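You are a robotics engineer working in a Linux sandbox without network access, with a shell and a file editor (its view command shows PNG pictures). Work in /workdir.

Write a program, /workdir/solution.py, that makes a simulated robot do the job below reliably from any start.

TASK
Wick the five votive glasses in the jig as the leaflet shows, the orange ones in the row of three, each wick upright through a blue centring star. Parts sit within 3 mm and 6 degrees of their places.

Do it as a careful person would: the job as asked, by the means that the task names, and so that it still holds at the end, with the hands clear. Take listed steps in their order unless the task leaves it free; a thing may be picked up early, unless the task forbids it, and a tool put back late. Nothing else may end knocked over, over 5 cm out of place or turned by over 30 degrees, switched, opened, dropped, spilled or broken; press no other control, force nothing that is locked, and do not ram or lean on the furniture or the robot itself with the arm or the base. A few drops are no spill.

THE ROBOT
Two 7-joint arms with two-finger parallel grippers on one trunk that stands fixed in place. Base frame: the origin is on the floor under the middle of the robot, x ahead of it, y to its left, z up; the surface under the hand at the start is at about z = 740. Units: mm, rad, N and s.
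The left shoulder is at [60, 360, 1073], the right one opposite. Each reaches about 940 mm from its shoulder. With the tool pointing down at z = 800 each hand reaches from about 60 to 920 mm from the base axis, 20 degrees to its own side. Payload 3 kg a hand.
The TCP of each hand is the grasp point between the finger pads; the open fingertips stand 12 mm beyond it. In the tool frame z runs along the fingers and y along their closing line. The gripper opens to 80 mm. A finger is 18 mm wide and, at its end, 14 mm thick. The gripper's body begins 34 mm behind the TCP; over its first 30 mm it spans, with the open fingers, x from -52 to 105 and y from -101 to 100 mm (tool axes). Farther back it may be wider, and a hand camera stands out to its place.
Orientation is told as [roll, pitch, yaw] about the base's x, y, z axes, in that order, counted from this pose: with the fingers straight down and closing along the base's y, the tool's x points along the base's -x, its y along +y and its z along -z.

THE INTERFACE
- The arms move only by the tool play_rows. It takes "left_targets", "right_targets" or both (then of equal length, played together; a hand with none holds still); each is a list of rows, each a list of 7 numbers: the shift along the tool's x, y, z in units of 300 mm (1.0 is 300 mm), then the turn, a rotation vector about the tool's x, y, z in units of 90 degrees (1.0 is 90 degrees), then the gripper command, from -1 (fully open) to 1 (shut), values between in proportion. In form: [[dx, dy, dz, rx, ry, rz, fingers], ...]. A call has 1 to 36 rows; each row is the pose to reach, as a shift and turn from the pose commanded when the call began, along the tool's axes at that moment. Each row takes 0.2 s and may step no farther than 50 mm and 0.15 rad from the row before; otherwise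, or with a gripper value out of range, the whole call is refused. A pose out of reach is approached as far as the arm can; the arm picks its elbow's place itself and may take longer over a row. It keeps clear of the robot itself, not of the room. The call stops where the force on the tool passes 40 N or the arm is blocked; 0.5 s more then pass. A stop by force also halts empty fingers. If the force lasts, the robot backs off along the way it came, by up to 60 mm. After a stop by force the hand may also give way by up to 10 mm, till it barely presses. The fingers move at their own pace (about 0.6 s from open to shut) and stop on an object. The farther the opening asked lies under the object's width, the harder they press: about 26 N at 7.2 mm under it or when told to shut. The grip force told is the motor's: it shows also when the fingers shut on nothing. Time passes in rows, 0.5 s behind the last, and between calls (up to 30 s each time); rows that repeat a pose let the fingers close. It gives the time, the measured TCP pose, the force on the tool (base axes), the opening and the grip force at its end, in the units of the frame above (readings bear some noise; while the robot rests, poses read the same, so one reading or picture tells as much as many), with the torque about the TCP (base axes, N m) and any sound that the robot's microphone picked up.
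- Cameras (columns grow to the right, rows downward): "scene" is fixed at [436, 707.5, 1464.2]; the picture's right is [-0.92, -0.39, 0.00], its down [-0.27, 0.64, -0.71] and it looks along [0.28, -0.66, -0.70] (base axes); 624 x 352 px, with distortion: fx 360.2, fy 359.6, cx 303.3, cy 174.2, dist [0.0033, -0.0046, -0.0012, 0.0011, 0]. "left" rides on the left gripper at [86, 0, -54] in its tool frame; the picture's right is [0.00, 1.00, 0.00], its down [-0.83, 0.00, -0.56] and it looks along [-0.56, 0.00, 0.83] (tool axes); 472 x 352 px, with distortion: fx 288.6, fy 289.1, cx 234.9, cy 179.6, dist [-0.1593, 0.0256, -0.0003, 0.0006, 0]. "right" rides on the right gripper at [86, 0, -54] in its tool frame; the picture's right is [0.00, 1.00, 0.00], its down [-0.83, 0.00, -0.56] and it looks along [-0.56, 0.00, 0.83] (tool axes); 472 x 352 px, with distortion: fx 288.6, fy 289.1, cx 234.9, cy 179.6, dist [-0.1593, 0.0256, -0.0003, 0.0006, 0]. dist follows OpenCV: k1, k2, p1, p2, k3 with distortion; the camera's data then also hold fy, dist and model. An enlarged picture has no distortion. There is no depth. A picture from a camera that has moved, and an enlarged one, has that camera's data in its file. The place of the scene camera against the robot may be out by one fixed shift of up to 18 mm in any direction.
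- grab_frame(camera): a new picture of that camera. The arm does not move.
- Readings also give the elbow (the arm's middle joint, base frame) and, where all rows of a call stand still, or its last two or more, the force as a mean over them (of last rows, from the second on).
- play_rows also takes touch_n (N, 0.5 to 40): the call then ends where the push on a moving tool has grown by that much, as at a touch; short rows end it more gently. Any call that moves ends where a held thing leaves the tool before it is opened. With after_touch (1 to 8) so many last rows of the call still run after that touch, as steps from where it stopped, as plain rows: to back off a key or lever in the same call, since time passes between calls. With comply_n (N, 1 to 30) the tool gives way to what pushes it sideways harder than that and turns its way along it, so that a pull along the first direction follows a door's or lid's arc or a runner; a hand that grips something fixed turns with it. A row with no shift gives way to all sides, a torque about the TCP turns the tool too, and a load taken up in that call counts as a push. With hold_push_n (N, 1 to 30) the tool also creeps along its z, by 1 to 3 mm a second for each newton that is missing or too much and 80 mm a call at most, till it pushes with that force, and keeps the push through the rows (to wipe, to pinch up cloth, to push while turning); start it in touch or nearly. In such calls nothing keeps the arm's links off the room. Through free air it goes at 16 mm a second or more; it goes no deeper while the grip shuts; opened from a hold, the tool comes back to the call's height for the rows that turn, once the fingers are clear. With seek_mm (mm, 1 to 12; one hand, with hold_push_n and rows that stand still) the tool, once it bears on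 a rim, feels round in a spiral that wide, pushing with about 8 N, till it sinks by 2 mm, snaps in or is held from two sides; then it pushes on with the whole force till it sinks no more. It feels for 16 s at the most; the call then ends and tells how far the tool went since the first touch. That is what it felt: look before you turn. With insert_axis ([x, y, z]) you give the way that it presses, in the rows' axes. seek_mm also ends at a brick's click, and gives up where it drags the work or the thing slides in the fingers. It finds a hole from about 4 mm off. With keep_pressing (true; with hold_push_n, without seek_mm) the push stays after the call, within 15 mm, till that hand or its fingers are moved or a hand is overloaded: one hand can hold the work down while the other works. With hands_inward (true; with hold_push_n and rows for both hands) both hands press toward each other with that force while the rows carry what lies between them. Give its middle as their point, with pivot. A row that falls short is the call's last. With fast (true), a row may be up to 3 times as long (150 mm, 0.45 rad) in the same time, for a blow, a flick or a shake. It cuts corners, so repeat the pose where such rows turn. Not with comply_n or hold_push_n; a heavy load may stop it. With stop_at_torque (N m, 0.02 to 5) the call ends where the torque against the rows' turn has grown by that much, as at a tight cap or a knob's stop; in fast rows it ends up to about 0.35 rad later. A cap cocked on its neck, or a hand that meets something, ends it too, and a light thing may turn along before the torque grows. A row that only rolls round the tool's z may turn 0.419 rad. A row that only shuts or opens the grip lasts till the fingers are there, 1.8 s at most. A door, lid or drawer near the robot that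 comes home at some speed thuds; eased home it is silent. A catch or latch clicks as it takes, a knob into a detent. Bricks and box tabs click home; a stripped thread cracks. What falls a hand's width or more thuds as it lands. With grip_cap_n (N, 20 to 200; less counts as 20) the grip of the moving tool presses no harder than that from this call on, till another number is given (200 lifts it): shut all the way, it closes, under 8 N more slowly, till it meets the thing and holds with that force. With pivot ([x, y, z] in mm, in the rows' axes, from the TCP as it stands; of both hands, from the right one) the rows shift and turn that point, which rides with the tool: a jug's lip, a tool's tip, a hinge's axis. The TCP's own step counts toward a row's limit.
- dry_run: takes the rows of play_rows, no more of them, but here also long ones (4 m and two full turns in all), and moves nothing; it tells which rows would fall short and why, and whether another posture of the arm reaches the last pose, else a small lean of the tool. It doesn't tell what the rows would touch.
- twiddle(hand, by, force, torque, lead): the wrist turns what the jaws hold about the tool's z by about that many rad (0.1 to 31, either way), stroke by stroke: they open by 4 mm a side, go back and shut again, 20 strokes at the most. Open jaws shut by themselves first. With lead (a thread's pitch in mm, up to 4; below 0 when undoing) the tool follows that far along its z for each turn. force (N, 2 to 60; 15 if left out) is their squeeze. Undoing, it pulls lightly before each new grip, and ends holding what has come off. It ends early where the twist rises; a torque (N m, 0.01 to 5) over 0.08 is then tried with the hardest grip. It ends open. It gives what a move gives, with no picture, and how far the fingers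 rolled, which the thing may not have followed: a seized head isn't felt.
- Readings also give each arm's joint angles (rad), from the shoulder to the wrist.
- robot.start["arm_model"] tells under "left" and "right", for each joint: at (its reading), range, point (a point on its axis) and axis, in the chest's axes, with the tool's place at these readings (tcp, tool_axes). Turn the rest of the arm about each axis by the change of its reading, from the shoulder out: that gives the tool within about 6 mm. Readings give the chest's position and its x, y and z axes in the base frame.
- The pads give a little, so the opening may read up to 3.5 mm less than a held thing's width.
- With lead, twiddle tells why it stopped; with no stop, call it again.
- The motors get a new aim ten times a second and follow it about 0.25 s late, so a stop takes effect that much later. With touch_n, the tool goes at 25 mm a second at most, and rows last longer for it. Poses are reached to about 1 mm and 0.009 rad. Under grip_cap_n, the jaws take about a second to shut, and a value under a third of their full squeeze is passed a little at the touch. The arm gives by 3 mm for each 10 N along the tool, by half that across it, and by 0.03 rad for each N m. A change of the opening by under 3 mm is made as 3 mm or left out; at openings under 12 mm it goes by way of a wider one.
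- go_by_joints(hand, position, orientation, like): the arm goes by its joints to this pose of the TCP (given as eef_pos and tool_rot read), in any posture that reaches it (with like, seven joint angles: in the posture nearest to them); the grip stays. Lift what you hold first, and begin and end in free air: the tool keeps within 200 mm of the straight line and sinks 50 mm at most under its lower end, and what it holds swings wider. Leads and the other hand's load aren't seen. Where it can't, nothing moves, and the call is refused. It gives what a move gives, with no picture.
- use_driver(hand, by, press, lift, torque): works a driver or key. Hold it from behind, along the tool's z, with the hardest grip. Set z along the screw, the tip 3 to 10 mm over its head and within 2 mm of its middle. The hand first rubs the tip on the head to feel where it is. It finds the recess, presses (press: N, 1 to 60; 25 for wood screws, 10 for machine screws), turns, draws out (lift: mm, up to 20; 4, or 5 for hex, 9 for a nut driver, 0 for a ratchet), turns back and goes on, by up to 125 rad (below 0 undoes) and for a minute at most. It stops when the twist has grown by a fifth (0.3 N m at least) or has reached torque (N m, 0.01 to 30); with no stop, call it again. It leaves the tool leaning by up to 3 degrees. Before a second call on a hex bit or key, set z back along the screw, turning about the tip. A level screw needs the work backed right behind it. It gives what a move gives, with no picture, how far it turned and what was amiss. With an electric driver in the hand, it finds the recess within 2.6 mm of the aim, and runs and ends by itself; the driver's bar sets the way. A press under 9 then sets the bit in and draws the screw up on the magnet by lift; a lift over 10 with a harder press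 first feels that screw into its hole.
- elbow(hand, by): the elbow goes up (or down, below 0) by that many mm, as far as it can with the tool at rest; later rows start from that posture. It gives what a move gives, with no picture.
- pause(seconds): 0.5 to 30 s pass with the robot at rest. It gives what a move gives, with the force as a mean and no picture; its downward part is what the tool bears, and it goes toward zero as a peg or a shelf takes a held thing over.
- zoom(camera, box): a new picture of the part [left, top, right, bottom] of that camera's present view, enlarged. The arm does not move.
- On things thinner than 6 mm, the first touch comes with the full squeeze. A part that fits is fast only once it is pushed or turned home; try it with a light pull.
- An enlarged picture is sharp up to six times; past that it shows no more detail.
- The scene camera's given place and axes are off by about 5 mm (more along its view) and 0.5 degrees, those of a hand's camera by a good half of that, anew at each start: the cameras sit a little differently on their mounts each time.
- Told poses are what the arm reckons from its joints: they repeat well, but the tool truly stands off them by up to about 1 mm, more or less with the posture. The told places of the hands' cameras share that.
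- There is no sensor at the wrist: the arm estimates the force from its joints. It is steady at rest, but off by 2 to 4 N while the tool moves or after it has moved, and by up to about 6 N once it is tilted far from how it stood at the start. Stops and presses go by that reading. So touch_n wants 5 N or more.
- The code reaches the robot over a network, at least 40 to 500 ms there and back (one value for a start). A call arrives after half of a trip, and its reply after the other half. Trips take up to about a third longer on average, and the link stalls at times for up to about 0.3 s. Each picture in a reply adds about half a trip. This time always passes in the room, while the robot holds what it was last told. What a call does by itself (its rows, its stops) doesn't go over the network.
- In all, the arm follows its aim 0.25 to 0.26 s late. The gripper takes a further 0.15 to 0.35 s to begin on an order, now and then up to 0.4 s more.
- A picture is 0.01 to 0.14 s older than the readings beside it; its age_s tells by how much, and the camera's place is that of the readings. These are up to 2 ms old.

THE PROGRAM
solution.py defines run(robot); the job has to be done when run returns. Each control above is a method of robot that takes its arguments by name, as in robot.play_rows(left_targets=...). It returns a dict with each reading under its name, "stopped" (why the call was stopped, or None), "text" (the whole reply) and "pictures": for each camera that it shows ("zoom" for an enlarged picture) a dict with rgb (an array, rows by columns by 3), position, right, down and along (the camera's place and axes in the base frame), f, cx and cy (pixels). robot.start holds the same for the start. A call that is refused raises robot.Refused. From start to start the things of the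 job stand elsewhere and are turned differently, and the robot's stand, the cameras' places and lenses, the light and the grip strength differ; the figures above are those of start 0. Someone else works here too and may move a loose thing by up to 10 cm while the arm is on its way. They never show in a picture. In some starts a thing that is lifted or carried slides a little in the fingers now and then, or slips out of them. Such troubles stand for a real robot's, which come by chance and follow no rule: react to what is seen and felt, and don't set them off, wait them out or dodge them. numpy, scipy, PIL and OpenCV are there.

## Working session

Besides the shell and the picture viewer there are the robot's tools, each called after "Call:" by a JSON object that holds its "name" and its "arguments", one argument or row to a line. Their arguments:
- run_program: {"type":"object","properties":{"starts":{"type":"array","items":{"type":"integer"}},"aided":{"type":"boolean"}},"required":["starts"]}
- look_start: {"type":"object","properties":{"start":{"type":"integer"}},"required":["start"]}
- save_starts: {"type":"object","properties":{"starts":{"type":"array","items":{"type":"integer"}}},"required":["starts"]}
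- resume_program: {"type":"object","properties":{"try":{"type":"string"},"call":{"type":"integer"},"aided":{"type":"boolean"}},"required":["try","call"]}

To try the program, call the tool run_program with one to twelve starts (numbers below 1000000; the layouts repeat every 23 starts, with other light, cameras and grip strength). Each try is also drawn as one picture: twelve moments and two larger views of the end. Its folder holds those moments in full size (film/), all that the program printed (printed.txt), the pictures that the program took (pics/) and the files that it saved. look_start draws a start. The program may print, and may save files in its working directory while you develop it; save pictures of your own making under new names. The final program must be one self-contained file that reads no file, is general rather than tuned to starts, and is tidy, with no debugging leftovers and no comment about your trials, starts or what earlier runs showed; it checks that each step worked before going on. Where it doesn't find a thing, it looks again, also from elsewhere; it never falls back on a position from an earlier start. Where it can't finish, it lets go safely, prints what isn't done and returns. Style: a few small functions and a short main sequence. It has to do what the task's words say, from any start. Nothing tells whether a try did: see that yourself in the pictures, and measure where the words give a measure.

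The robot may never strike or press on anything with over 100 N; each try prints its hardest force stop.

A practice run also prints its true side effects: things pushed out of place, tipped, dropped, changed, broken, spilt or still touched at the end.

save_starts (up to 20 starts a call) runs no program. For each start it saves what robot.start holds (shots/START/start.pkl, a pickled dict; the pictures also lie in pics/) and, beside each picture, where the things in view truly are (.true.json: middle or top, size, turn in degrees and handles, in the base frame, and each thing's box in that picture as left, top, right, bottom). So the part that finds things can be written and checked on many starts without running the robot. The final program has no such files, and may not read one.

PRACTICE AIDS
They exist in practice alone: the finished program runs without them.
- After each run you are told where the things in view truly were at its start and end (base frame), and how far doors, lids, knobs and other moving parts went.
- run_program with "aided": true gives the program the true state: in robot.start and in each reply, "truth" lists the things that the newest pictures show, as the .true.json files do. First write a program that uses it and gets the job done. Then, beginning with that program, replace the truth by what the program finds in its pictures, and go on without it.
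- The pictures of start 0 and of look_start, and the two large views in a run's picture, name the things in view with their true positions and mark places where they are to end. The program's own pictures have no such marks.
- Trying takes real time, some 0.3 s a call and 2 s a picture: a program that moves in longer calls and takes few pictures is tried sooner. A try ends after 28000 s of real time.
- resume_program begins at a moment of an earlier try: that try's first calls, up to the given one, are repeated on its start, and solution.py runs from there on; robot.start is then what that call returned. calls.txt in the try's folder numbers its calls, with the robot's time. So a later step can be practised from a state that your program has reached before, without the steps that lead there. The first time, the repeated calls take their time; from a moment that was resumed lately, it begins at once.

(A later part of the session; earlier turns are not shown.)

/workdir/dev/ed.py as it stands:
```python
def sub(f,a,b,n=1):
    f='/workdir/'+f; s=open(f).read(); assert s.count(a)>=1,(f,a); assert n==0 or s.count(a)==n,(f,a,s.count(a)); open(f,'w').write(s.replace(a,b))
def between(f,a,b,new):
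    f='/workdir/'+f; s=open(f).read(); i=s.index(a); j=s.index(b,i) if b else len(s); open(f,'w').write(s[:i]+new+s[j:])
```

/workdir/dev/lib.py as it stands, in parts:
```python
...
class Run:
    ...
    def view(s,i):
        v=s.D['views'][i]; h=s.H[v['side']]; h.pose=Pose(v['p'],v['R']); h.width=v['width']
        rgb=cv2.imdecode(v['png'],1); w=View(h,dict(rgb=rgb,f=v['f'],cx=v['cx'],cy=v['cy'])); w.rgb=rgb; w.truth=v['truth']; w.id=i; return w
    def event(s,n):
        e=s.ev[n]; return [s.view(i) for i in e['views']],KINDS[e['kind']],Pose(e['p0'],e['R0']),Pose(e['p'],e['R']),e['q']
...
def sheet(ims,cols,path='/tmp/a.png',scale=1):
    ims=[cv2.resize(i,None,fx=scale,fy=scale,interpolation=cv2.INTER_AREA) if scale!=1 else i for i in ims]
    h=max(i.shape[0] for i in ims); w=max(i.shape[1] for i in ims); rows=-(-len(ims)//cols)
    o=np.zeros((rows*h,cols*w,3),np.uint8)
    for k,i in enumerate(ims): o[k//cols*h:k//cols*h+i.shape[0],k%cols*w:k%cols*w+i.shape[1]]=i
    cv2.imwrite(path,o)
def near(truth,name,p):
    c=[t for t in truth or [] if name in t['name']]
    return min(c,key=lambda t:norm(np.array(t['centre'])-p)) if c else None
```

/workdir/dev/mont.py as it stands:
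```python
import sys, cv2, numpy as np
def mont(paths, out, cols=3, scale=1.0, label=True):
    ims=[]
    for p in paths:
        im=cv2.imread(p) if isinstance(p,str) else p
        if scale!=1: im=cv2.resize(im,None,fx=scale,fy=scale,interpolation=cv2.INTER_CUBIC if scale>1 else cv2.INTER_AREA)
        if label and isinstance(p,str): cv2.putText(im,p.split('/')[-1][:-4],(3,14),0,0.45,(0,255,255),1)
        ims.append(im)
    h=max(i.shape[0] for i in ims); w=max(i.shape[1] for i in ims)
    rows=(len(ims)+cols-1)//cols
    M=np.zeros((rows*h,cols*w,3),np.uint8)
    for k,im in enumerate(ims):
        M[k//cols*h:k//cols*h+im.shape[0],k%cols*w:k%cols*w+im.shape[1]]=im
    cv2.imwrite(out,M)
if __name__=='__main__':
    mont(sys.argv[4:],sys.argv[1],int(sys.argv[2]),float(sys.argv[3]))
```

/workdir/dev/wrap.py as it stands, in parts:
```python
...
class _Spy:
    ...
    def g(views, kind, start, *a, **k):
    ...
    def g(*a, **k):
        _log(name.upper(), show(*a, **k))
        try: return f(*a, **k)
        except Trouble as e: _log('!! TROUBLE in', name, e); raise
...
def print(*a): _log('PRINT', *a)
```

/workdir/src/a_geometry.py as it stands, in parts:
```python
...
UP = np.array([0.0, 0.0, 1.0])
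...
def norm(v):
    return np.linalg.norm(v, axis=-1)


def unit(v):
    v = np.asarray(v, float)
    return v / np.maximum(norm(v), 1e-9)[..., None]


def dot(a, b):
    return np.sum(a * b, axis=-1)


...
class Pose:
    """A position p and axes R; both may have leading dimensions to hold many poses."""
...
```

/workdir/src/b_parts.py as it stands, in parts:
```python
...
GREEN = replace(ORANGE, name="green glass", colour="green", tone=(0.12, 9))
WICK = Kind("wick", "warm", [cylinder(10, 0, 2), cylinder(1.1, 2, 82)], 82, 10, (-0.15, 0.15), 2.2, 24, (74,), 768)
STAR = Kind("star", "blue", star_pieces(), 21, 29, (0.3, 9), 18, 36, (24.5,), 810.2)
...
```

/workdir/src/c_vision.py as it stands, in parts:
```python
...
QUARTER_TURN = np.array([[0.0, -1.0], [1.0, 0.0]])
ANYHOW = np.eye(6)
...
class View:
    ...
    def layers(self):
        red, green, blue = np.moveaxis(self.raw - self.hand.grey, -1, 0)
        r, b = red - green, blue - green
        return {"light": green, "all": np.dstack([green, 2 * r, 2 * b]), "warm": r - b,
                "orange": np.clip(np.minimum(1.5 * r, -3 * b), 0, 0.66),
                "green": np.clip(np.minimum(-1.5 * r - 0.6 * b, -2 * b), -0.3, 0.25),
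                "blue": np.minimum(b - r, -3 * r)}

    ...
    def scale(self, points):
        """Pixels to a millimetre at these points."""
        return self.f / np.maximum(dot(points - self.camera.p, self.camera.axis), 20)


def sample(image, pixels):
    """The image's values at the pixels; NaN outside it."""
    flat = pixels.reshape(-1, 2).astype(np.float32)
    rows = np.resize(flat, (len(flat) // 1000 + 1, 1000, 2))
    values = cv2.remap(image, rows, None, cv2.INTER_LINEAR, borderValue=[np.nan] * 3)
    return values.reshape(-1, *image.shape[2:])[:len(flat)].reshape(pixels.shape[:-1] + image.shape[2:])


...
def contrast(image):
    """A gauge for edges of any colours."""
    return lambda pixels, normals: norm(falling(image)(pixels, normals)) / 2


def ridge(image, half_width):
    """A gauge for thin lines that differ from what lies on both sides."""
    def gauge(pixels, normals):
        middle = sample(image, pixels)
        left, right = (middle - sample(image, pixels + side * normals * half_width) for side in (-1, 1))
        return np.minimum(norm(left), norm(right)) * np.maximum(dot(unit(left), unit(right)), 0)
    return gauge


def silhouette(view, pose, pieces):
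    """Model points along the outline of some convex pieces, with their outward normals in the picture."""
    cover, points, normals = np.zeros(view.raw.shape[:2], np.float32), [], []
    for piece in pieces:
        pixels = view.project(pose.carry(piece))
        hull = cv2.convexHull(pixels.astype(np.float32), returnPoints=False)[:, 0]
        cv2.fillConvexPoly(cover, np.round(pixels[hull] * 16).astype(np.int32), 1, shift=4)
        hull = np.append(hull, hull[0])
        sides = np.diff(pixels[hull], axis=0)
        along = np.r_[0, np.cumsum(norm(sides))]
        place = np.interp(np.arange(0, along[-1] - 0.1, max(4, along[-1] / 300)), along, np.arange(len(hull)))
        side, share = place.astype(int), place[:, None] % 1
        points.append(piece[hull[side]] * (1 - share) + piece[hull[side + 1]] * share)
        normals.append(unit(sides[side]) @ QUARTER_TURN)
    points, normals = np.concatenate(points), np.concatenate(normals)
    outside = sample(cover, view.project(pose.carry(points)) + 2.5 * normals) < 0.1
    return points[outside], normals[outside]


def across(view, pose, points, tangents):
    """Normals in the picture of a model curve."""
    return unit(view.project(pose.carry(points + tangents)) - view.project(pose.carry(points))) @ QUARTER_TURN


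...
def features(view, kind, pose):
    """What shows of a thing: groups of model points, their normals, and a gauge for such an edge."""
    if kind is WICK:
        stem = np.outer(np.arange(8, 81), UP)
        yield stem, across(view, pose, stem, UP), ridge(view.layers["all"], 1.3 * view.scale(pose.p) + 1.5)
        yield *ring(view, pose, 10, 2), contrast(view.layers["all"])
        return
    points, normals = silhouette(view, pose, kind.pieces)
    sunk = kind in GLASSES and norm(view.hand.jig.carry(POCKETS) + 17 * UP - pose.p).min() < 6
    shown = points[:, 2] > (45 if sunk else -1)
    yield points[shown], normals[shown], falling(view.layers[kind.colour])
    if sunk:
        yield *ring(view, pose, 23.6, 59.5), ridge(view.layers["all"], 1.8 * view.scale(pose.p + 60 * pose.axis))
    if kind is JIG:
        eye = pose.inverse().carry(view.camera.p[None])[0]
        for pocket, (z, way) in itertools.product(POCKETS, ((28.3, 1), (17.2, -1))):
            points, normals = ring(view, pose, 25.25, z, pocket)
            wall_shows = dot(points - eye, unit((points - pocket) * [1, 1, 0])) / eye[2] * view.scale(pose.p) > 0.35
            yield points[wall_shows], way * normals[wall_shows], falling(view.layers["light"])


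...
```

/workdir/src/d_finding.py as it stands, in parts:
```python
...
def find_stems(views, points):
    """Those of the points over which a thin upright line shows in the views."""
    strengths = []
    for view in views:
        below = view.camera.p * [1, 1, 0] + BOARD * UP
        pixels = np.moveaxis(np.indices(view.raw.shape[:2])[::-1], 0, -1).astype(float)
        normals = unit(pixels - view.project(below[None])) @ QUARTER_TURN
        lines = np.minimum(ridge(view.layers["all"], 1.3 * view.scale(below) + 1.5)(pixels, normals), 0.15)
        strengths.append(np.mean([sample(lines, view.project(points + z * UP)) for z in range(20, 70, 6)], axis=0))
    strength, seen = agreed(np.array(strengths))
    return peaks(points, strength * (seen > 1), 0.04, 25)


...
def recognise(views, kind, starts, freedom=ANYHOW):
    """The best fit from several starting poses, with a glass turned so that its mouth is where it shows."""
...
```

```bash
cd /workdir; dev/lg 015_start3 'PICK right wick' | grep -v 'play\|go_b' | head -40; dev/lg 015_start1 'ADVANCE slot 0 count 2' | grep -v 'play\|go_b' | head -40 | cut -c1-220
```

```text
[396 617s] PICK right wick [758.2 -129.5 752.3] ax[-0.7 -0.7 100 ] yaw-0.4 tool [757.7 -130 826.3] ax[0.7 0.7 -100 ] yaw-120.4 theta 0
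[399 622s] fit#179 wick v [116] [758.2 -129.4 752.3] ax[-0.7 -0.7 100 ] yaw-0.4 d [0 0.1 0 ] q0.98 
[401 626s] PUT right 24 goals [567.7 117.7 768 ] ax[0 0 100] yaw0.8
[405 631s] fit#180 wick v [117] [568.3 118.8 830.8] ax[0.4 -28.4 95.9] yaw30.2 d [-0 1.1 1.5] q0.92 
[405 631s] fit#181 wick v [117] [567.9 140.6 819.6] ax[1.9 -82.4 -56.6] yaw-16.9 d [-0.1 4.6 -12 ] q0.36 
[405 631s] fit#182 wick v [117] [568.6 105.7 815.9] ax[-0.1 -4.6 99.9] yaw31.2 d [-0.1 6.3 -15.7] q0.70 
[405 631s] HOLD wick foot moved [-1.1 0 -1.5] turn [0 -16.5 0 ] err [1.5 -12.9 1.1] tilt 16.5/0 prior err [1.3 -2.3 1.3] tilt 0.1/0
[409 641s] ADVANCE slot 0 count 2
[414 647s] fit#183 jig v [118, 119] [662.7 83.1 740 ] ax[0 0 100] yaw0.8 d [-0.5 0.7 0 ] q0.63 
[414 647s] recognise#184 orange glass v [118, 119] [567.8 117.7 757.6] ax[0 0 100] yaw0.8 d [-0.4 -0 0.4] q0.74 err [0.8 -0.3 1.6] tilt 0.0/0
[414 647s] recognise#185 wick v [118, 119] [566.9 117.9 789.1] ax[-0.2 -0.9 100 ] yaw34.7 d [-0.9 0.3 21.1] q0.72 err [0.8 -0.4 27.1] tilt 0.5/0
[422 658s] recognise#186 wick v [120, 121, 122] [566.6 118 789.4] ax[-0 -0.1 100 ] yaw0.4 d [-0.2 0.1 0.3] q0.52 err [0.6 -0 27.4] tilt 0.0/0
[422 658s] !! TROUBLE in advance the wick is not where it was seen
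[422 658s] PRINT the wick is not where it was seen
[422 658s] RECOVER 
[449 695s] fit#187 jig v [128, 129, 130, 131, 132] [663.2 82.4 740 ] ax[0 0 100] yaw0.8 d [0 0 0] q0.68 
[449 695s] fit#188 jig v [123, 124, 125, 126, 127] [662.9 83.6 740 ] ax[0 0 100] yaw1.0 d [0 0 0] q0.76 
[449 695s] fit#189 board v [123, 124, 125, 126, 127, 128, 129, 130, 131, 132] [657.9 405 740 ] ax[0 0 100] yaw0.1 d [-0.1 1 0 ] q0.65 
[449 695s] fit#190 board v [123, 124, 125, 126, 127, 128, 129, 130, 131, 132] [658.4 -175.2 740 ] ax[0 0 100] yaw-0.1 d [0.4 -0.2 0 ] q0.86 
[449 695s] recognise#191 orange glass v [123, 124, 125, 126, 127, 128, 129, 132] [662.2 119.9 764.4] ax[1.9 -2.5 99.9] yaw82.8 d [-1.8 3.9 -6.6] q0.37 
[449 695s] recognise#192 orange glass v [123, 124, 125, 126, 127, 128, 129, 131, 132] [756.7 120.8 764.7] ax[-1.9 2.3 100 ] yaw-137.9 d [0.7 -3.2 0.7] q0.37 
[449 695s] recognise#193 orange glass v [123, 124, 125, 126, 127, 128, 129, 132] [569.7 114.2 756.1] ax[-2.1 7.4 99.7] yaw152.3 d [-2.3 6.2 6.1] q0.24 
[449 695s] recognise#194 orange glass v [123, 124, 125, 126, 127, 132] [581.6 140.3 753.8] ax[-99.3 -0.3 12.2] yaw84.4 d [13.6 -11.7 -17.2] q0.26 
[449 695s] recognise#195 green glass v [123, 124, 125, 128, 129, 132] [619.3 49.6 758.1] ax[-4.1 -13.5 99 ] yaw46.8 d [3.3 5.6 -12.9] q0.25 
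[449 695s] recognise#196 green glass v [123, 125, 128, 129, 131, 132] [711.3 43.2 757.1] ax[-0.6 1.7 100 ] yaw-151.8 d [-4.7 -0.8 -13.9] q0.22 
[449 695s] recognise#197 wick v [123, 124, 125, 127, 128, 132] [567.8 118 769.8] ax[-0.8 0.7 100 ] yaw1.5 d [-0.2 -2 1.1] q0.44 err [1.5 0.3 7.8] tilt 0.6/0
[449 695s] recognise#198 wick v [123, 128, 129, 130, 131, 132] [759.2 -267.3 749.5] ax[-0.9 0.9 100 ] yaw0.0 d [-0.8 0.7 -3.5] q0.68 err [0.8 0.1 -1.5] tilt 0.7/0
[449 695s] recognise#199 wick v [123, 128, 129, 130, 131] [759.5 -221.1 749.2] ax[-0.7 0.2 100 ] yaw0.1 d [-0.5 -1.1 -3.8] q0.65 err [1.2 0 -1.8] tilt 0.4/0
[449 695s] recognise#200 wick v [123, 128, 129, 132] [596 -207.7 758.1] ax[-12.8 22.7 96.5] yaw5.5 d [0 -3.7 5.1] q0.35 
[449 695s] recognise#201 wick v [123, 124, 128, 129, 130, 131, 132] [759.3 -175 750 ] ax[-0.2 0.8 100 ] yaw0.3 d [3.3 1 -3 ] q0.65 err [1.2 0.3 -1 ] tilt 0.5/0
[449 695s] recognise#202 wick v [123, 124, 128, 129, 132] [568.8 -152.6 760.8] ax[-22.9 -32.2 91.9] yaw152.2 d [0.8 -0.6 7.8] q0.28 
[449 695s] recognise#203 wick v [123, 124, 125, 129, 130, 131, 132] [759.2 -82.9 749.9] ax[0 0 100] yaw0.0 d [-0.8 1.1 -3.1] q0.67 err [1.2 0.1 -1.1] tilt 0.0/0
[449 695s] recognise#204 wick v [123, 124, 125, 126, 127, 128, 132] [668.7 124.4 778 ] ax[-1.9 -1.2 100 ] yaw0.8 d [0.7 0.4 9.3] q0.25 
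[449 695s] recognise#205 wick v [128, 129] [630.9 -428.8 767.6] ax[9.3 -84.6 52.5] yaw20.9 d [-1.1 11.2 28.6] q0.30 
[449 695s] recognise#206 wick v [123, 124, 125, 126, 127, 128, 129, 131, 132] [766.3 121.1 767.8] ax[-16.5 1 98.6] yaw23.4 d [6.3 1.1 -0.9] q0.19 
[449 695s] recognise#207 wick v [123, 128, 129, 132] [574.3 -231.5 761.9] ax[-12.3 -3.7 99.2] yaw-25.7 d [-1.7 0.5 8.9] q0.31 
[449 695s] recognise#208 wick v [123, 124, 125, 128, 129, 130, 131, 132] [669.6 -99.1 763.2] ax[-3.6 -8.1 99.6] yaw-64.8 d [1.6 0.9 10.2] q0.30 
[449 695s] recognise#209 star v [123, 124, 125, 128, 129, 132] [578.8 -134.9 753.5] ax[0.4 2.9 100 ] yaw30.4 d [-1.2 1.1 -3.5] q0.52 err [0.2 0.5 -0 ] tilt 1.7/0 spin 0.4
[449 695s] recognise#210 star v [123, 124, 125, 128, 129, 130, 131, 132] [669.3 -100.1 754.1] ax[0.3 1.4 100 ] yaw30.0 d [1.3 -0.1 -2.9] q0.56 err [0.7 0.1 0.5] tilt 0.8/0 spin -0.0
[449 695s] recognise#211 star v [123, 128, 129, 130, 131, 132] [668.8 -249.7 754.6] ax[1.5 -2.8 99.9] yaw30.4 d [0.8 2.3 -2.4] q0.57 err [0.3 -0 1 ] tilt 1.8/0 spin 0.4
[211 329s] ADVANCE slot 0 count 2
[220 345s] fit#80 jig v [63, 64] [656.7 121.3 740 ] ax[0 0 100] yaw-7.0 d [0.4 0.7 0 ] q0.69 
[220 345s] recognise#81 orange glass v [63, 64] [567.7 167.8 755.7] ax[0 0 100] yaw-7.0 d [-0.1 -0.7 -1.5] q0.66 err [0.7 -1.2 -0.3] tilt 0.0/0
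[220 345s] recognise#82 wick v [63, 64] [570.1 164.6 785.3] ax[-14.9 -7.6 98.6] yaw-19.4 d [2.4 -3.2 17.3] q0.45 err [-244 244.4 33.7] tilt 9.6/0
[230 361s] recognise#83 wick v [65, 66, 67] [807.5 -176 751.6] ax[-0.2 0.3 100 ] yaw-0.1 d [0.3 0.2 1.4] q0.96 err [-0.6 -0.9 0.6] tilt 0.2/0
[230 361s] PICK right wick [807.5 -176 751.6] ax[-0.2 0.3 100 ] yaw-0.1 tool [807.4 -175.7 825.6] ax[17.6 -0.3 -98.4] yaw180.0 theta 10
[232 363s] fit#84 wick v [68] [807.2 -176.2 751.6] ax[-0.2 0.3 100 ] yaw-0.1 d [-0.3 -0.2 0 ] q0.98 
[234 367s] PUT right 24 goals [567.7 167.8 768 ] ax[0 0 100] yaw-7.0
[240 375s] fit#85 wick v [69] [567.3 169.7 826.1] ax[-2.7 -25.1 96.8] yaw82.9 d [0.2 1.3 -0.6] q0.95 
[240 375s] fit#86 wick v [69] [563.5 137.4 876.8] ax[4 29.5 95.5] yaw83.0 d [-5.9 -49.2 47.7] q0.45 
[240 375s] fit#87 wick v [69] [560.8 115.7 878 ] ax[7.7 59.6 80 ] yaw83.1 d [-4.1 -34.6 49.1] q0.67 
[240 375s] HOLD wick foot moved [-1.2 0 0.8] turn [-0 -14.3 -0 ] err [-0.8 -10.6 -1.2] tilt 14.6/0 prior err [0.3 -1.8 0.7] tilt 0.4/0
[244 385s] ADVANCE slot 0 count 2
[249 391s] fit#88 jig v [70, 71] [656.6 121.1 740 ] ax[0 0 100] yaw-7.0 d [0.3 0.5 0 ] q0.60 
[249 391s] recognise#89 orange glass v [70, 71] [567.8 168 756.6] ax[0 0 100] yaw-7.0 d [0.2 -0.3 -0.6] q0.65 err [0.8 -1 0.6] tilt 0.0/0
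[249 391s] recognise#90 wick v [70, 71] [567.4 169 779.2] ax[-0.3 -2.7 100 ] yaw40.4 d [-0.4 1.1 11.2] q0.65 err [0.3 -1.1 17.2] tilt 1.6/0
[258 402s] recognise#91 wick v [72, 73, 74] [567.3 167.1 787.2] ax[0.3 0.4 100 ] yaw39.5 d [-0.1 -1.9 7.9] q0.63 err [0.4 -1.7 25.2] tilt 0.3/0
[258 402s] PICK right wick [567.3 167.1 787.2] ax[0.3 0.4 100 ] yaw39.5 tool [567.5 167.4 861.2] ax[-0.3 -0.4 -100 ] yaw-95.5 theta 0
[261 407s] fit#92 wick v [75] [567.3 166.4 787.2] ax[0.3 0.4 100 ] yaw39.5 d [0 -0.8 0 ] q0.64 
[263 412s] PUT right 24 goals [567.8 168 768 ] ax[0 0 100] yaw-7.0
[267 416s] fit#93 wick v [76] [551.5 279.4 685.3] ax[5.2 -34.6 93.7] yaw50.9 d [-16 111.1 -142.7] q0.12 
[267 416s] fit#94 wick v [76] [572.2 136.1 896.1] ax[-1.9 17.2 98.5] yaw52.4 d [7.2 -50.4 65.7] q0.17 
[267 416s] fit#95 wick v [76] [571.5 138.8 842.6] ax[-5.4 42.8 90.2] yaw49.9 d [1.6 -11.3 12.4] q0.72 
[267 416s] HOLD wick foot moved [29.7 0 -14.7] turn [0 25.6 -0 ] err [2.3 -12.7 76.6] tilt 25.5/0 prior err [0.6 -0.8 66 ] tilt 0.3/0
[269 422s] !! TROUBLE in put the wick did not go down all the way
[269 422s] !! TROUBLE in advance the wick did not go down all the way
[269 422s] PRINT the wick did not go down all the way
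[269 422s] RECOVER 
[274 427s] fit#96 wick v [77] [574.6 123.7 823 ] ax[-4.1 26.8 96.3] yaw51.8 d [6.1 -44.9 34.4] q0.72 
[274 427s] fit#97 wick v [77] [568.1 171.2 800.3] ax[0.7 -7.4 99.7] yaw52.8 d [1.9 -13.6 10 ] q0.42 
[274 427s] fit#98 wick v [77] [576.7 108.5 831.6] ax[-9.2 64.5 75.9] yaw45.0 d [5.9 -43.8 40.7] q0.76 
[274 427s] HOLD wick foot moved [36.1 0 -65 ] turn [0 40.5 -0 ] err [5.9 -35.1 60.7] tilt 40.6/0 prior err [1.4 -1.4 27.6] tilt 0.3/0
[274 427s] PUT right 96 goals [440 0 740] ax[0 0 100] yaw0.0
[276 433s] text: ['right hand out of reach, approached as far as the arm can: row 11 (row 11: joint 5 at its end (1 is at the shoulder); short by 12.0 mm and 0.087 rad)']
[277 434s] !! TROUBLE in put the right hand stopped short: out of reach
[307 475s] fit#99 jig v [83, 84, 85, 86, 87] [656.3 120.6 740 ] ax[0 0 100] yaw-7.0 d [0 0 0] q0.65 
[307 475s] fit#100 jig v [78, 79, 80, 81, 82] [655.6 121.8 740 ] ax[0 0 100] yaw-7.2 d [0 0 0] q0.72 
[307 475s] fit#101 board v [78, 79, 80, 81, 82, 83, 84, 85, 86, 87] [708 404.2 740 ] ax[0 0 100] yaw-0.2 d [-1 0.2 0 ] q0.65 
[307 475s] fit#102 board v [78, 79, 80, 81, 82, 83, 84, 85, 86, 87] [707.6 -176.4 740 ] ax[0 0 100] yaw-0.2 d [1.6 -1.4 0 ] q0.85 
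[307 475s] recognise#103 orange glass v [78, 79, 80, 81, 82, 83, 87] [662.6 156 755.8] ax[-3.8 1.7 99.9] yaw-175.0 d [2.6 -0 -15.2] q0.23 
```

```bash
cd /workdir/dev; cat > t18.py <<'E'
from lib import *
r=Run('015_start3')
sheet([cv2.cvtColor(r.view(i).rgb,cv2.COLOR_RGB2BGR) for i in (111,112,113,117,118,119)],3)
print(r.view(118).rgb.shape)
for t in r.view(118).truth: print(t)
E
python3 t18.py
```

```text
(351, 472, 3)
{'name': 'wicking jig', 'centre': [662.0, 83.0, 755.0], 'size': [280.0, 160.0, 30.0], 'yaw': 1.0, 'tilt': 0, 'foot_top_z': [740.0, 770.0]}
{'name': 'votive glass', 'centre': [755.0, 121.0, 786.0], 'size': [50.0, 50.0, 60.0], 'yaw': -25.0, 'tilt': 0, 'foot_top_z': [756.0, 816.0]}
{'name': 'votive wick', 'centre': [758.0, -83.0, 792.0], 'size': [20.0, 20.0, 82.0], 'yaw': 90.0, 'tilt': 0, 'foot_top_z': [751.0, 833.0]}
{'name': 'wick centring star', 'centre': [674.0, -100.0, 764.0], 'size': [54.0, 47.0, 21.0], 'yaw': -90.0, 'tilt': 0, 'foot_top_z': [754.0, 775.0]}
{'name': 'votive glass', 'centre': [567.0, 118.0, 786.0], 'size': [50.0, 50.0, 60.0], 'yaw': -108.0, 'tilt': 0, 'foot_top_z': [756.0, 816.0]}
{'name': 'votive wick', 'centre': [566.0, 118.0, 803.0], 'size': [20.0, 20.0, 82.0], 'yaw': 118.0, 'tilt': 0, 'foot_top_z': [762.0, 844.0]}
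{'name': 'wick centring star', 'centre': [674.0, -175.0, 765.0], 'size': [54.0, 47.0, 21.0], 'yaw': -90.0, 'tilt': 0, 'foot_top_z': [754.0, 775.0]}
{'name': 'votive glass', 'centre': [662.0, 119.0, 786.0], 'size': [50.0, 50.0, 60.0], 'yaw': -164.0, 'tilt': 0, 'foot_top_z': [756.0, 816.0]}
{'name': 'votive wick', 'centre': [758.0, -175.0, 792.0], 'size': [20.0, 20.0, 82.0], 'yaw': 90.0, 'tilt': 0, 'foot_top_z': [751.0, 833.0]}
{'name': 'wick centring star', 'centre': [674.0, -250.0, 764.0], 'size': [54.0, 47.0, 21.0], 'yaw': -90.0, 'tilt': 0, 'foot_top_z': [754.0, 775.0]}
{'name': 'votive glass', 'centre': [616.0, 43.0, 786.0], 'size': [50.0, 50.0, 60.0], 'yaw': -69.0, 'tilt': 0, 'foot_top_z': [756.0, 816.0]}
{'name': 'votive wick', 'centre': [758.0, -221.0, 792.0], 'size': [20.0, 20.0, 82.0], 'yaw': 90.0, 'tilt': 0, 'foot_top_z': [751.0, 833.0]}
{'name': 'wick centring star', 'centre': [584.0, -135.0, 764.0], 'size': [54.0, 47.0, 21.0], 'yaw': -90.0, 'tilt': 0, 'foot_top_z': [754.0, 775.0]}
{'name': 'votive glass', 'centre': [710.0, 44.0, 786.0], 'size': [50.0, 50.0, 60.0], 'yaw': -100.0, 'tilt': 0, 'foot_top_z': [756.0, 816.0]}
{'name': 'votive wick', 'centre': [758.0, -267.0, 792.0], 'size': [20.0, 20.0, 82.0], 'yaw': 90.0, 'tilt': 0, 'foot_top_z': [751.0, 833.0]}
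{'name': 'wick centring star', 'centre': [593.0, -231.0, 764.0], 'size': [54.0, 47.0, 21.0], 'yaw': -136.0, 'tilt': 0, 'foot_top_z': [754.0, 775.0]}
```

View /tmp/a.png

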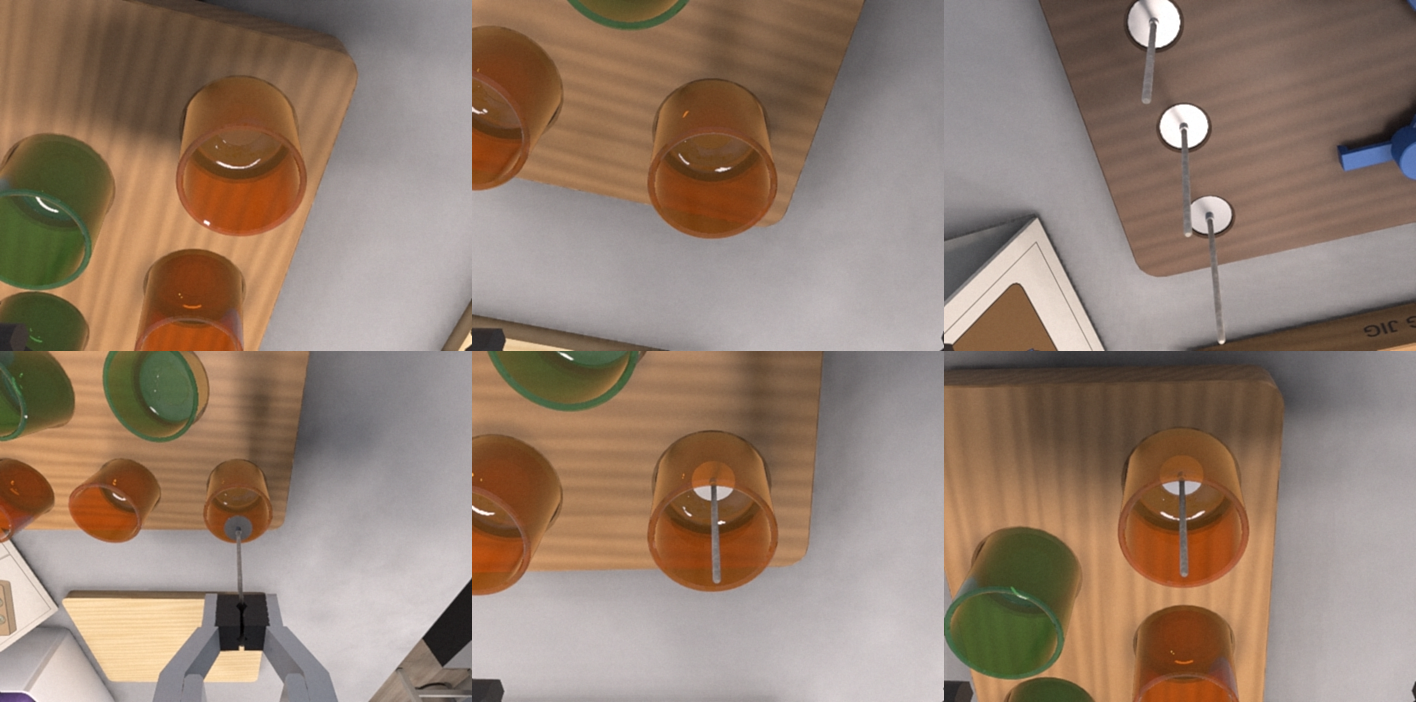

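```bash
cd /workdir/dev; cat > e1.py <<'E'
from ed import *
sub('src/b_parts.py','(74,), 768)','(74,), 763)')
between('src/c_vision.py','def ridge(','def silhouette','''def ridge(image, half_width, pale=False):
    """A gauge for thin lines that differ from what lies on both sides. A pale line is no more colourful than its sides."""
    def gauge(pixels, normals):
        middle, left, right = (sample(image, pixels + side * normals * half_width) for side in (0, -1, 1))
        strength = np.minimum(norm(middle - left), norm(middle - right)) * np.maximum(dot(unit(middle - left), unit(middle - right)), 0)
        return strength * (pale * norm(middle[..., 1:]) < np.minimum(norm(left[..., 1:]), norm(right[..., 1:])) + 0.12)
    return gauge


''')
sub('src/c_vision.py','''        stem = np.outer(np.arange(8, 81), UP)
        yield stem, across(view, pose, stem, UP), ridge(view.layers["all"], 1.3 * view.scale(pose.p) + 1.5)
''','''        stem, tip = np.outer(np.arange(8, 81), UP), np.outer([82] * 10, UP)
        yield stem, across(view, pose, stem, UP), ridge(view.layers["all"], 1.3 * view.scale(pose.p) + 1.5, pale=True)
        yield tip, across(view, pose, tip, UP) @ QUARTER_TURN, contrast(view.layers["all"])
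''')
sub('src/d_finding.py','+ 1.5)(pixels','+ 1.5, pale=True)(pixels')
E
python3 e1.py; cat > t19.py <<'E'
from lib import *
for run,evs in (('015_start3',[147,177,178,185,186]+list(range(158,170))+list(range(197,209))),('015_start1',[82,83,90,91])):
    r=Run(run)
    for n in evs:
        V,k,p0,p,q=r.event(n)
        if abs(p0.p[2]-768)<.01 or n in(186,91): p0=Pose(p0.p*[1,1,0]+763*UP,np.eye(3))
        p1,q1=recognise(V,k,[p0]); p2,q2=recognise(V,k,[p0],ANYHOW[[0,1,3,4]])
        t=near(V[-1].truth,'votive wick',p1.p+41*UP)
        print(run,n,len(V),p.p,f'{q:.2f}','->',p1.p,f'{p1.tilt:.1f} {q1:.2f} |',p2.p,f'{p2.tilt:.1f} {q2:.2f}',t and t['centre'])
E
python3 t19.py
```

```text
015_start3 147 2 [568.35 115.9  789.85] 0.53 -> [569.58 117.92 773.77] 5.0 0.45 | [572.41 112.48 763.38] 7.8 0.39 [758.0, -83.0, 792.0]
015_start3 177 2 [567.55 119.39 784.79] 0.48 -> [569.24 123.02 771.93] 5.9 0.45 | [572.47 123.24 763.05] 3.0 0.44 [758.0, -83.0, 792.0]
015_start3 178 3 [ 758.22 -129.47  752.27] 0.80 -> [ 758.11 -129.61  752.53] 0.5 0.82 | [ 758.03 -129.67  749.13] 0.4 0.59 [758.0, -129.0, 792.0]
015_start3 185 2 [566.86 117.94 789.06] 0.72 -> [566.63 117.6  765.28] 0.2 0.95 | [566.93 117.86 763.  ] 0.2 0.85 [566.0, 118.0, 803.0]
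015_start3 186 3 [566.65 117.99 789.38] 0.52 -> [566.79 117.57 764.38] 0.4 0.70 | [566.89 117.77 763.  ] 0.3 0.69 [566.0, 118.0, 803.0]
015_start3 158 6 [ 759.3  -267.47  749.65] 0.67 -> [ 759.32 -267.44  749.65] 0.5 0.65 | [ 758.18 -266.79  753.  ] 0.7 0.57 [758.0, -267.0, 792.0]
015_start3 159 8 [ 759.73 -128.98  749.13] 0.70 -> [ 759.64 -128.93  749.38] 0.2 0.67 | [ 758.49 -128.89  753.01] 1.4 0.46 [758.0, -129.0, 792.0]
015_start3 160 5 [ 759.5  -221.18  749.19] 0.68 -> [ 759.77 -221.21  748.59] 0.3 0.66 | [ 758.09 -221.1   753.01] 1.3 0.51 [758.0, -221.0, 792.0]
015_start3 161 4 [ 596.47 -207.99  757.8 ] 0.33 -> [ 594.46 -208.12  759.56] 12.0 0.15 | [ 594.59 -209.47  753.76] 11.1 0.12 [758.0, -221.0, 792.0]
015_start3 162 7 [ 759.43 -175.23  749.81] 0.70 -> [ 759.37 -175.18  749.83] 0.4 0.66 | [ 758.17 -175.1   753.01] 1.4 0.52 [758.0, -175.0, 792.0]
015_start3 163 5 [ 567.19 -154.03  760.71] 0.32 -> [ 570.72 -154.36  758.62] 5.4 0.18 | [ 570.45 -154.48  753.91] 12.1 0.12 [758.0, -175.0, 792.0]
015_start3 164 6 [ 668.71 -250.4   771.66] 0.46 -> [ 669.52 -249.79  765.76] 7.2 0.27 | [ 671.29 -249.94  753.34] 7.3 0.16 [758.0, -267.0, 792.0]
015_start3 165 7 [671.97 104.08 767.42] 0.22 -> [672.84 106.06 766.79] 12.1 0.19 | [671.09 103.59 769.64] 12.3 0.20 [758.0, -83.0, 792.0]
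015_start3 166 7 [759.55 -83.01 749.19] 0.70 -> [759.65 -82.98 748.93] 0.2 0.66 | [758.74 -83.04 753.01] 1.1 0.47 [758.0, -83.0, 792.0]
015_start3 167 4 [ 569.15 -232.37  755.59] 0.35 -> [ 571.14 -234.75  752.4 ] 1.1 0.13 | [ 571.15 -234.33  753.01] 1.2 0.13 [758.0, -221.0, 792.0]
015_start3 168 8 [669.52 -99.68 763.7 ] 0.32 -> [670.08 -99.79 762.72] 1.9 0.25 | [671.25 -98.01 753.17] 5.2 0.18 [758.0, -83.0, 792.0]
015_start3 169 6 [569.14 121.46 772.11] 0.36 -> [569.5  121.12 771.37] 9.1 0.28 | [569.36 120.34 769.05] 7.5 0.29 [758.0, -83.0, 792.0]
015_start3 197 6 [567.81 118.01 769.81] 0.44 -> [567.81 117.82 769.  ] 0.7 0.44 | [567.86 117.8  768.7 ] 0.9 0.45 [566.0, 118.0, 803.0]
015_start3 198 6 [ 759.21 -267.32  749.5 ] 0.68 -> [ 759.1  -267.27  749.92] 0.6 0.64 | [ 758.02 -266.67  753.  ] 0.8 0.58 [758.0, -267.0, 792.0]
015_start3 199 5 [ 759.51 -221.06  749.15] 0.65 -> [ 759.57 -221.12  748.98] 0.5 0.65 | [ 758.13 -220.98  753.01] 1.0 0.55 [758.0, -221.0, 792.0]
015_start3 200 4 [ 596.04 -207.66  758.12] 0.35 -> [ 592.25 -206.31  759.65] 1.9 0.18 | [ 595.74 -209.3   754.29] 14.4 0.11 [758.0, -221.0, 792.0]
015_start3 201 7 [ 759.3  -175.01  749.97] 0.65 -> [ 759.29 -175.    749.95] 0.4 0.63 | [ 758.25 -174.92  753.01] 1.0 0.51 [758.0, -175.0, 792.0]
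015_start3 202 5 [ 568.76 -152.55  760.81] 0.28 -> [ 571.21 -154.33  757.31] 5.7 0.17 | [ 570.06 -154.39  753.11] 4.2 0.15 [758.0, -175.0, 792.0]
015_start3 203 7 [759.19 -82.88 749.89] 0.67 -> [759.27 -82.86 749.8 ] 0.2 0.62 | [758.53 -83.3  753.  ] 0.8 0.52 [758.0, -83.0, 792.0]
015_start3 204 7 [668.72 124.44 778.01] 0.25 -> [670.42 118.08 775.73] 6.8 0.18 | [674.28 120.65 769.02] 7.1 0.15 [566.0, 118.0, 803.0]
015_start3 205 2 [ 630.87 -428.81  767.56] 0.30 -> [ 631.71 -448.66  736.86] 7.4 0.37 | [ 632.57 -433.43  740.1 ] 13.3 0.29 [758.0, -267.0, 792.0]
015_start3 206 9 [766.27 121.13 767.78] 0.19 -> [766.87 120.82 767.22] 10.4 0.18 | [766.5  121.45 769.31] 9.9 0.18 [566.0, 118.0, 803.0]
015_start3 207 4 [ 574.35 -231.52  761.86] 0.31 -> [ 570.68 -230.45  755.09] 9.0 0.21 | [ 570.77 -231.26  753.55] 9.4 0.20 [758.0, -221.0, 792.0]
015_start3 208 8 [669.61 -99.13 763.2 ] 0.30 -> [669.97 -99.66 762.74] 2.7 0.23 | [671.51 -98.97 753.17] 5.2 0.19 [758.0, -83.0, 792.0]
015_start1 82 2 [570.13 164.55 785.31] 0.45 -> [573.54 169.92 772.76] 5.7 0.41 | [570.31 171.43 763.21] 5.8 0.50 [808.0, -83.0, 792.0]
015_start1 83 3 [ 807.52 -175.99  751.57] 0.96 -> [ 807.55 -175.96  751.6 ] 0.2 0.86 | [ 807.59 -175.81  750.17] 0.2 0.73 [808.0, -175.0, 792.0]
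015_start1 90 2 [567.4  169.01 779.24] 0.65 -> [566.84 167.34 763.73] 0.4 0.96 | [567.   167.44 763.  ] 0.3 0.93 [567.0, 169.0, 803.0]
015_start1 91 3 [567.28 167.14 787.19] 0.63 -> [567.25 167.03 763.74] 0.4 0.84 | [567.3  167.12 763.  ] 0.3 0.80 [567.0, 169.0, 803.0]
```

```bash
cd /workdir/dev; cat > t20.py <<'E'
from lib import *
import lib
R0=lib.ridge
for run,evs in (('015_start3',[147,177,178,185,186,158,159,164,169,197,205]),('015_start1',[82,83,90,91])):
    r=Run(run)
    for n in evs:
        V,k,p0,p,q=r.event(n)
        if abs(p0.p[2]-768)<.01 or n in(186,91): p0=Pose(p0.p*[1,1,0]+763*UP,np.eye(3))
        o=[]
        for s in (1,0.6,0.4,0.3):
            lib.ridge=lambda *a,**k: (lambda px,nn,g=R0(*a,**k): g(px,nn)*s)
            p1,q1=recognise(V,k,[p0]); o.append(f'{q1:.2f}')
        print(run,n,len(V),p1.p,o)
E
python3 t20.py
```

```text
015_start3 147 2 [568.97 119.17 780.37] ['0.45', '0.42', '0.32', '0.29']
015_start3 177 2 [569.03 119.98 779.77] ['0.45', '0.40', '0.38', '0.32']
015_start3 178 3 [ 758.1  -129.61  752.51] ['0.82', '0.82', '0.82', '0.81']
015_start3 185 2 [566.66 117.57 765.24] ['0.95', '0.95', '0.95', '0.95']
015_start3 186 3 [565.54 117.9  772.75] ['0.70', '0.57', '0.54', '0.56']
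015_start3 158 6 [ 759.36 -267.48  749.64] ['0.65', '0.66', '0.63', '0.62']
015_start3 159 8 [ 759.69 -128.99  749.24] ['0.67', '0.66', '0.64', '0.62']
015_start3 164 6 [ 668.97 -250.42  770.26] ['0.27', '0.27', '0.26', '0.26']
015_start3 169 6 [569.73 121.24 771.83] ['0.28', '0.25', '0.23', '0.21']
015_start3 197 6 [567.88 117.85 768.87] ['0.44', '0.42', '0.43', '0.44']
015_start3 205 2 [ 629.74 -430.94  749.01] ['0.37', '0.32', '0.31', '0.31']
015_start1 82 2 [573.22 173.29 766.18] ['0.41', '0.40', '0.36', '0.35']
015_start1 83 3 [ 807.54 -175.98  751.61] ['0.86', '0.86', '0.87', '0.87']
015_start1 90 2 [566.84 167.35 763.71] ['0.96', '0.96', '0.96', '0.92']
015_start1 91 3 [567.27 167.04 763.76] ['0.84', '0.66', '0.84', '0.84']
```

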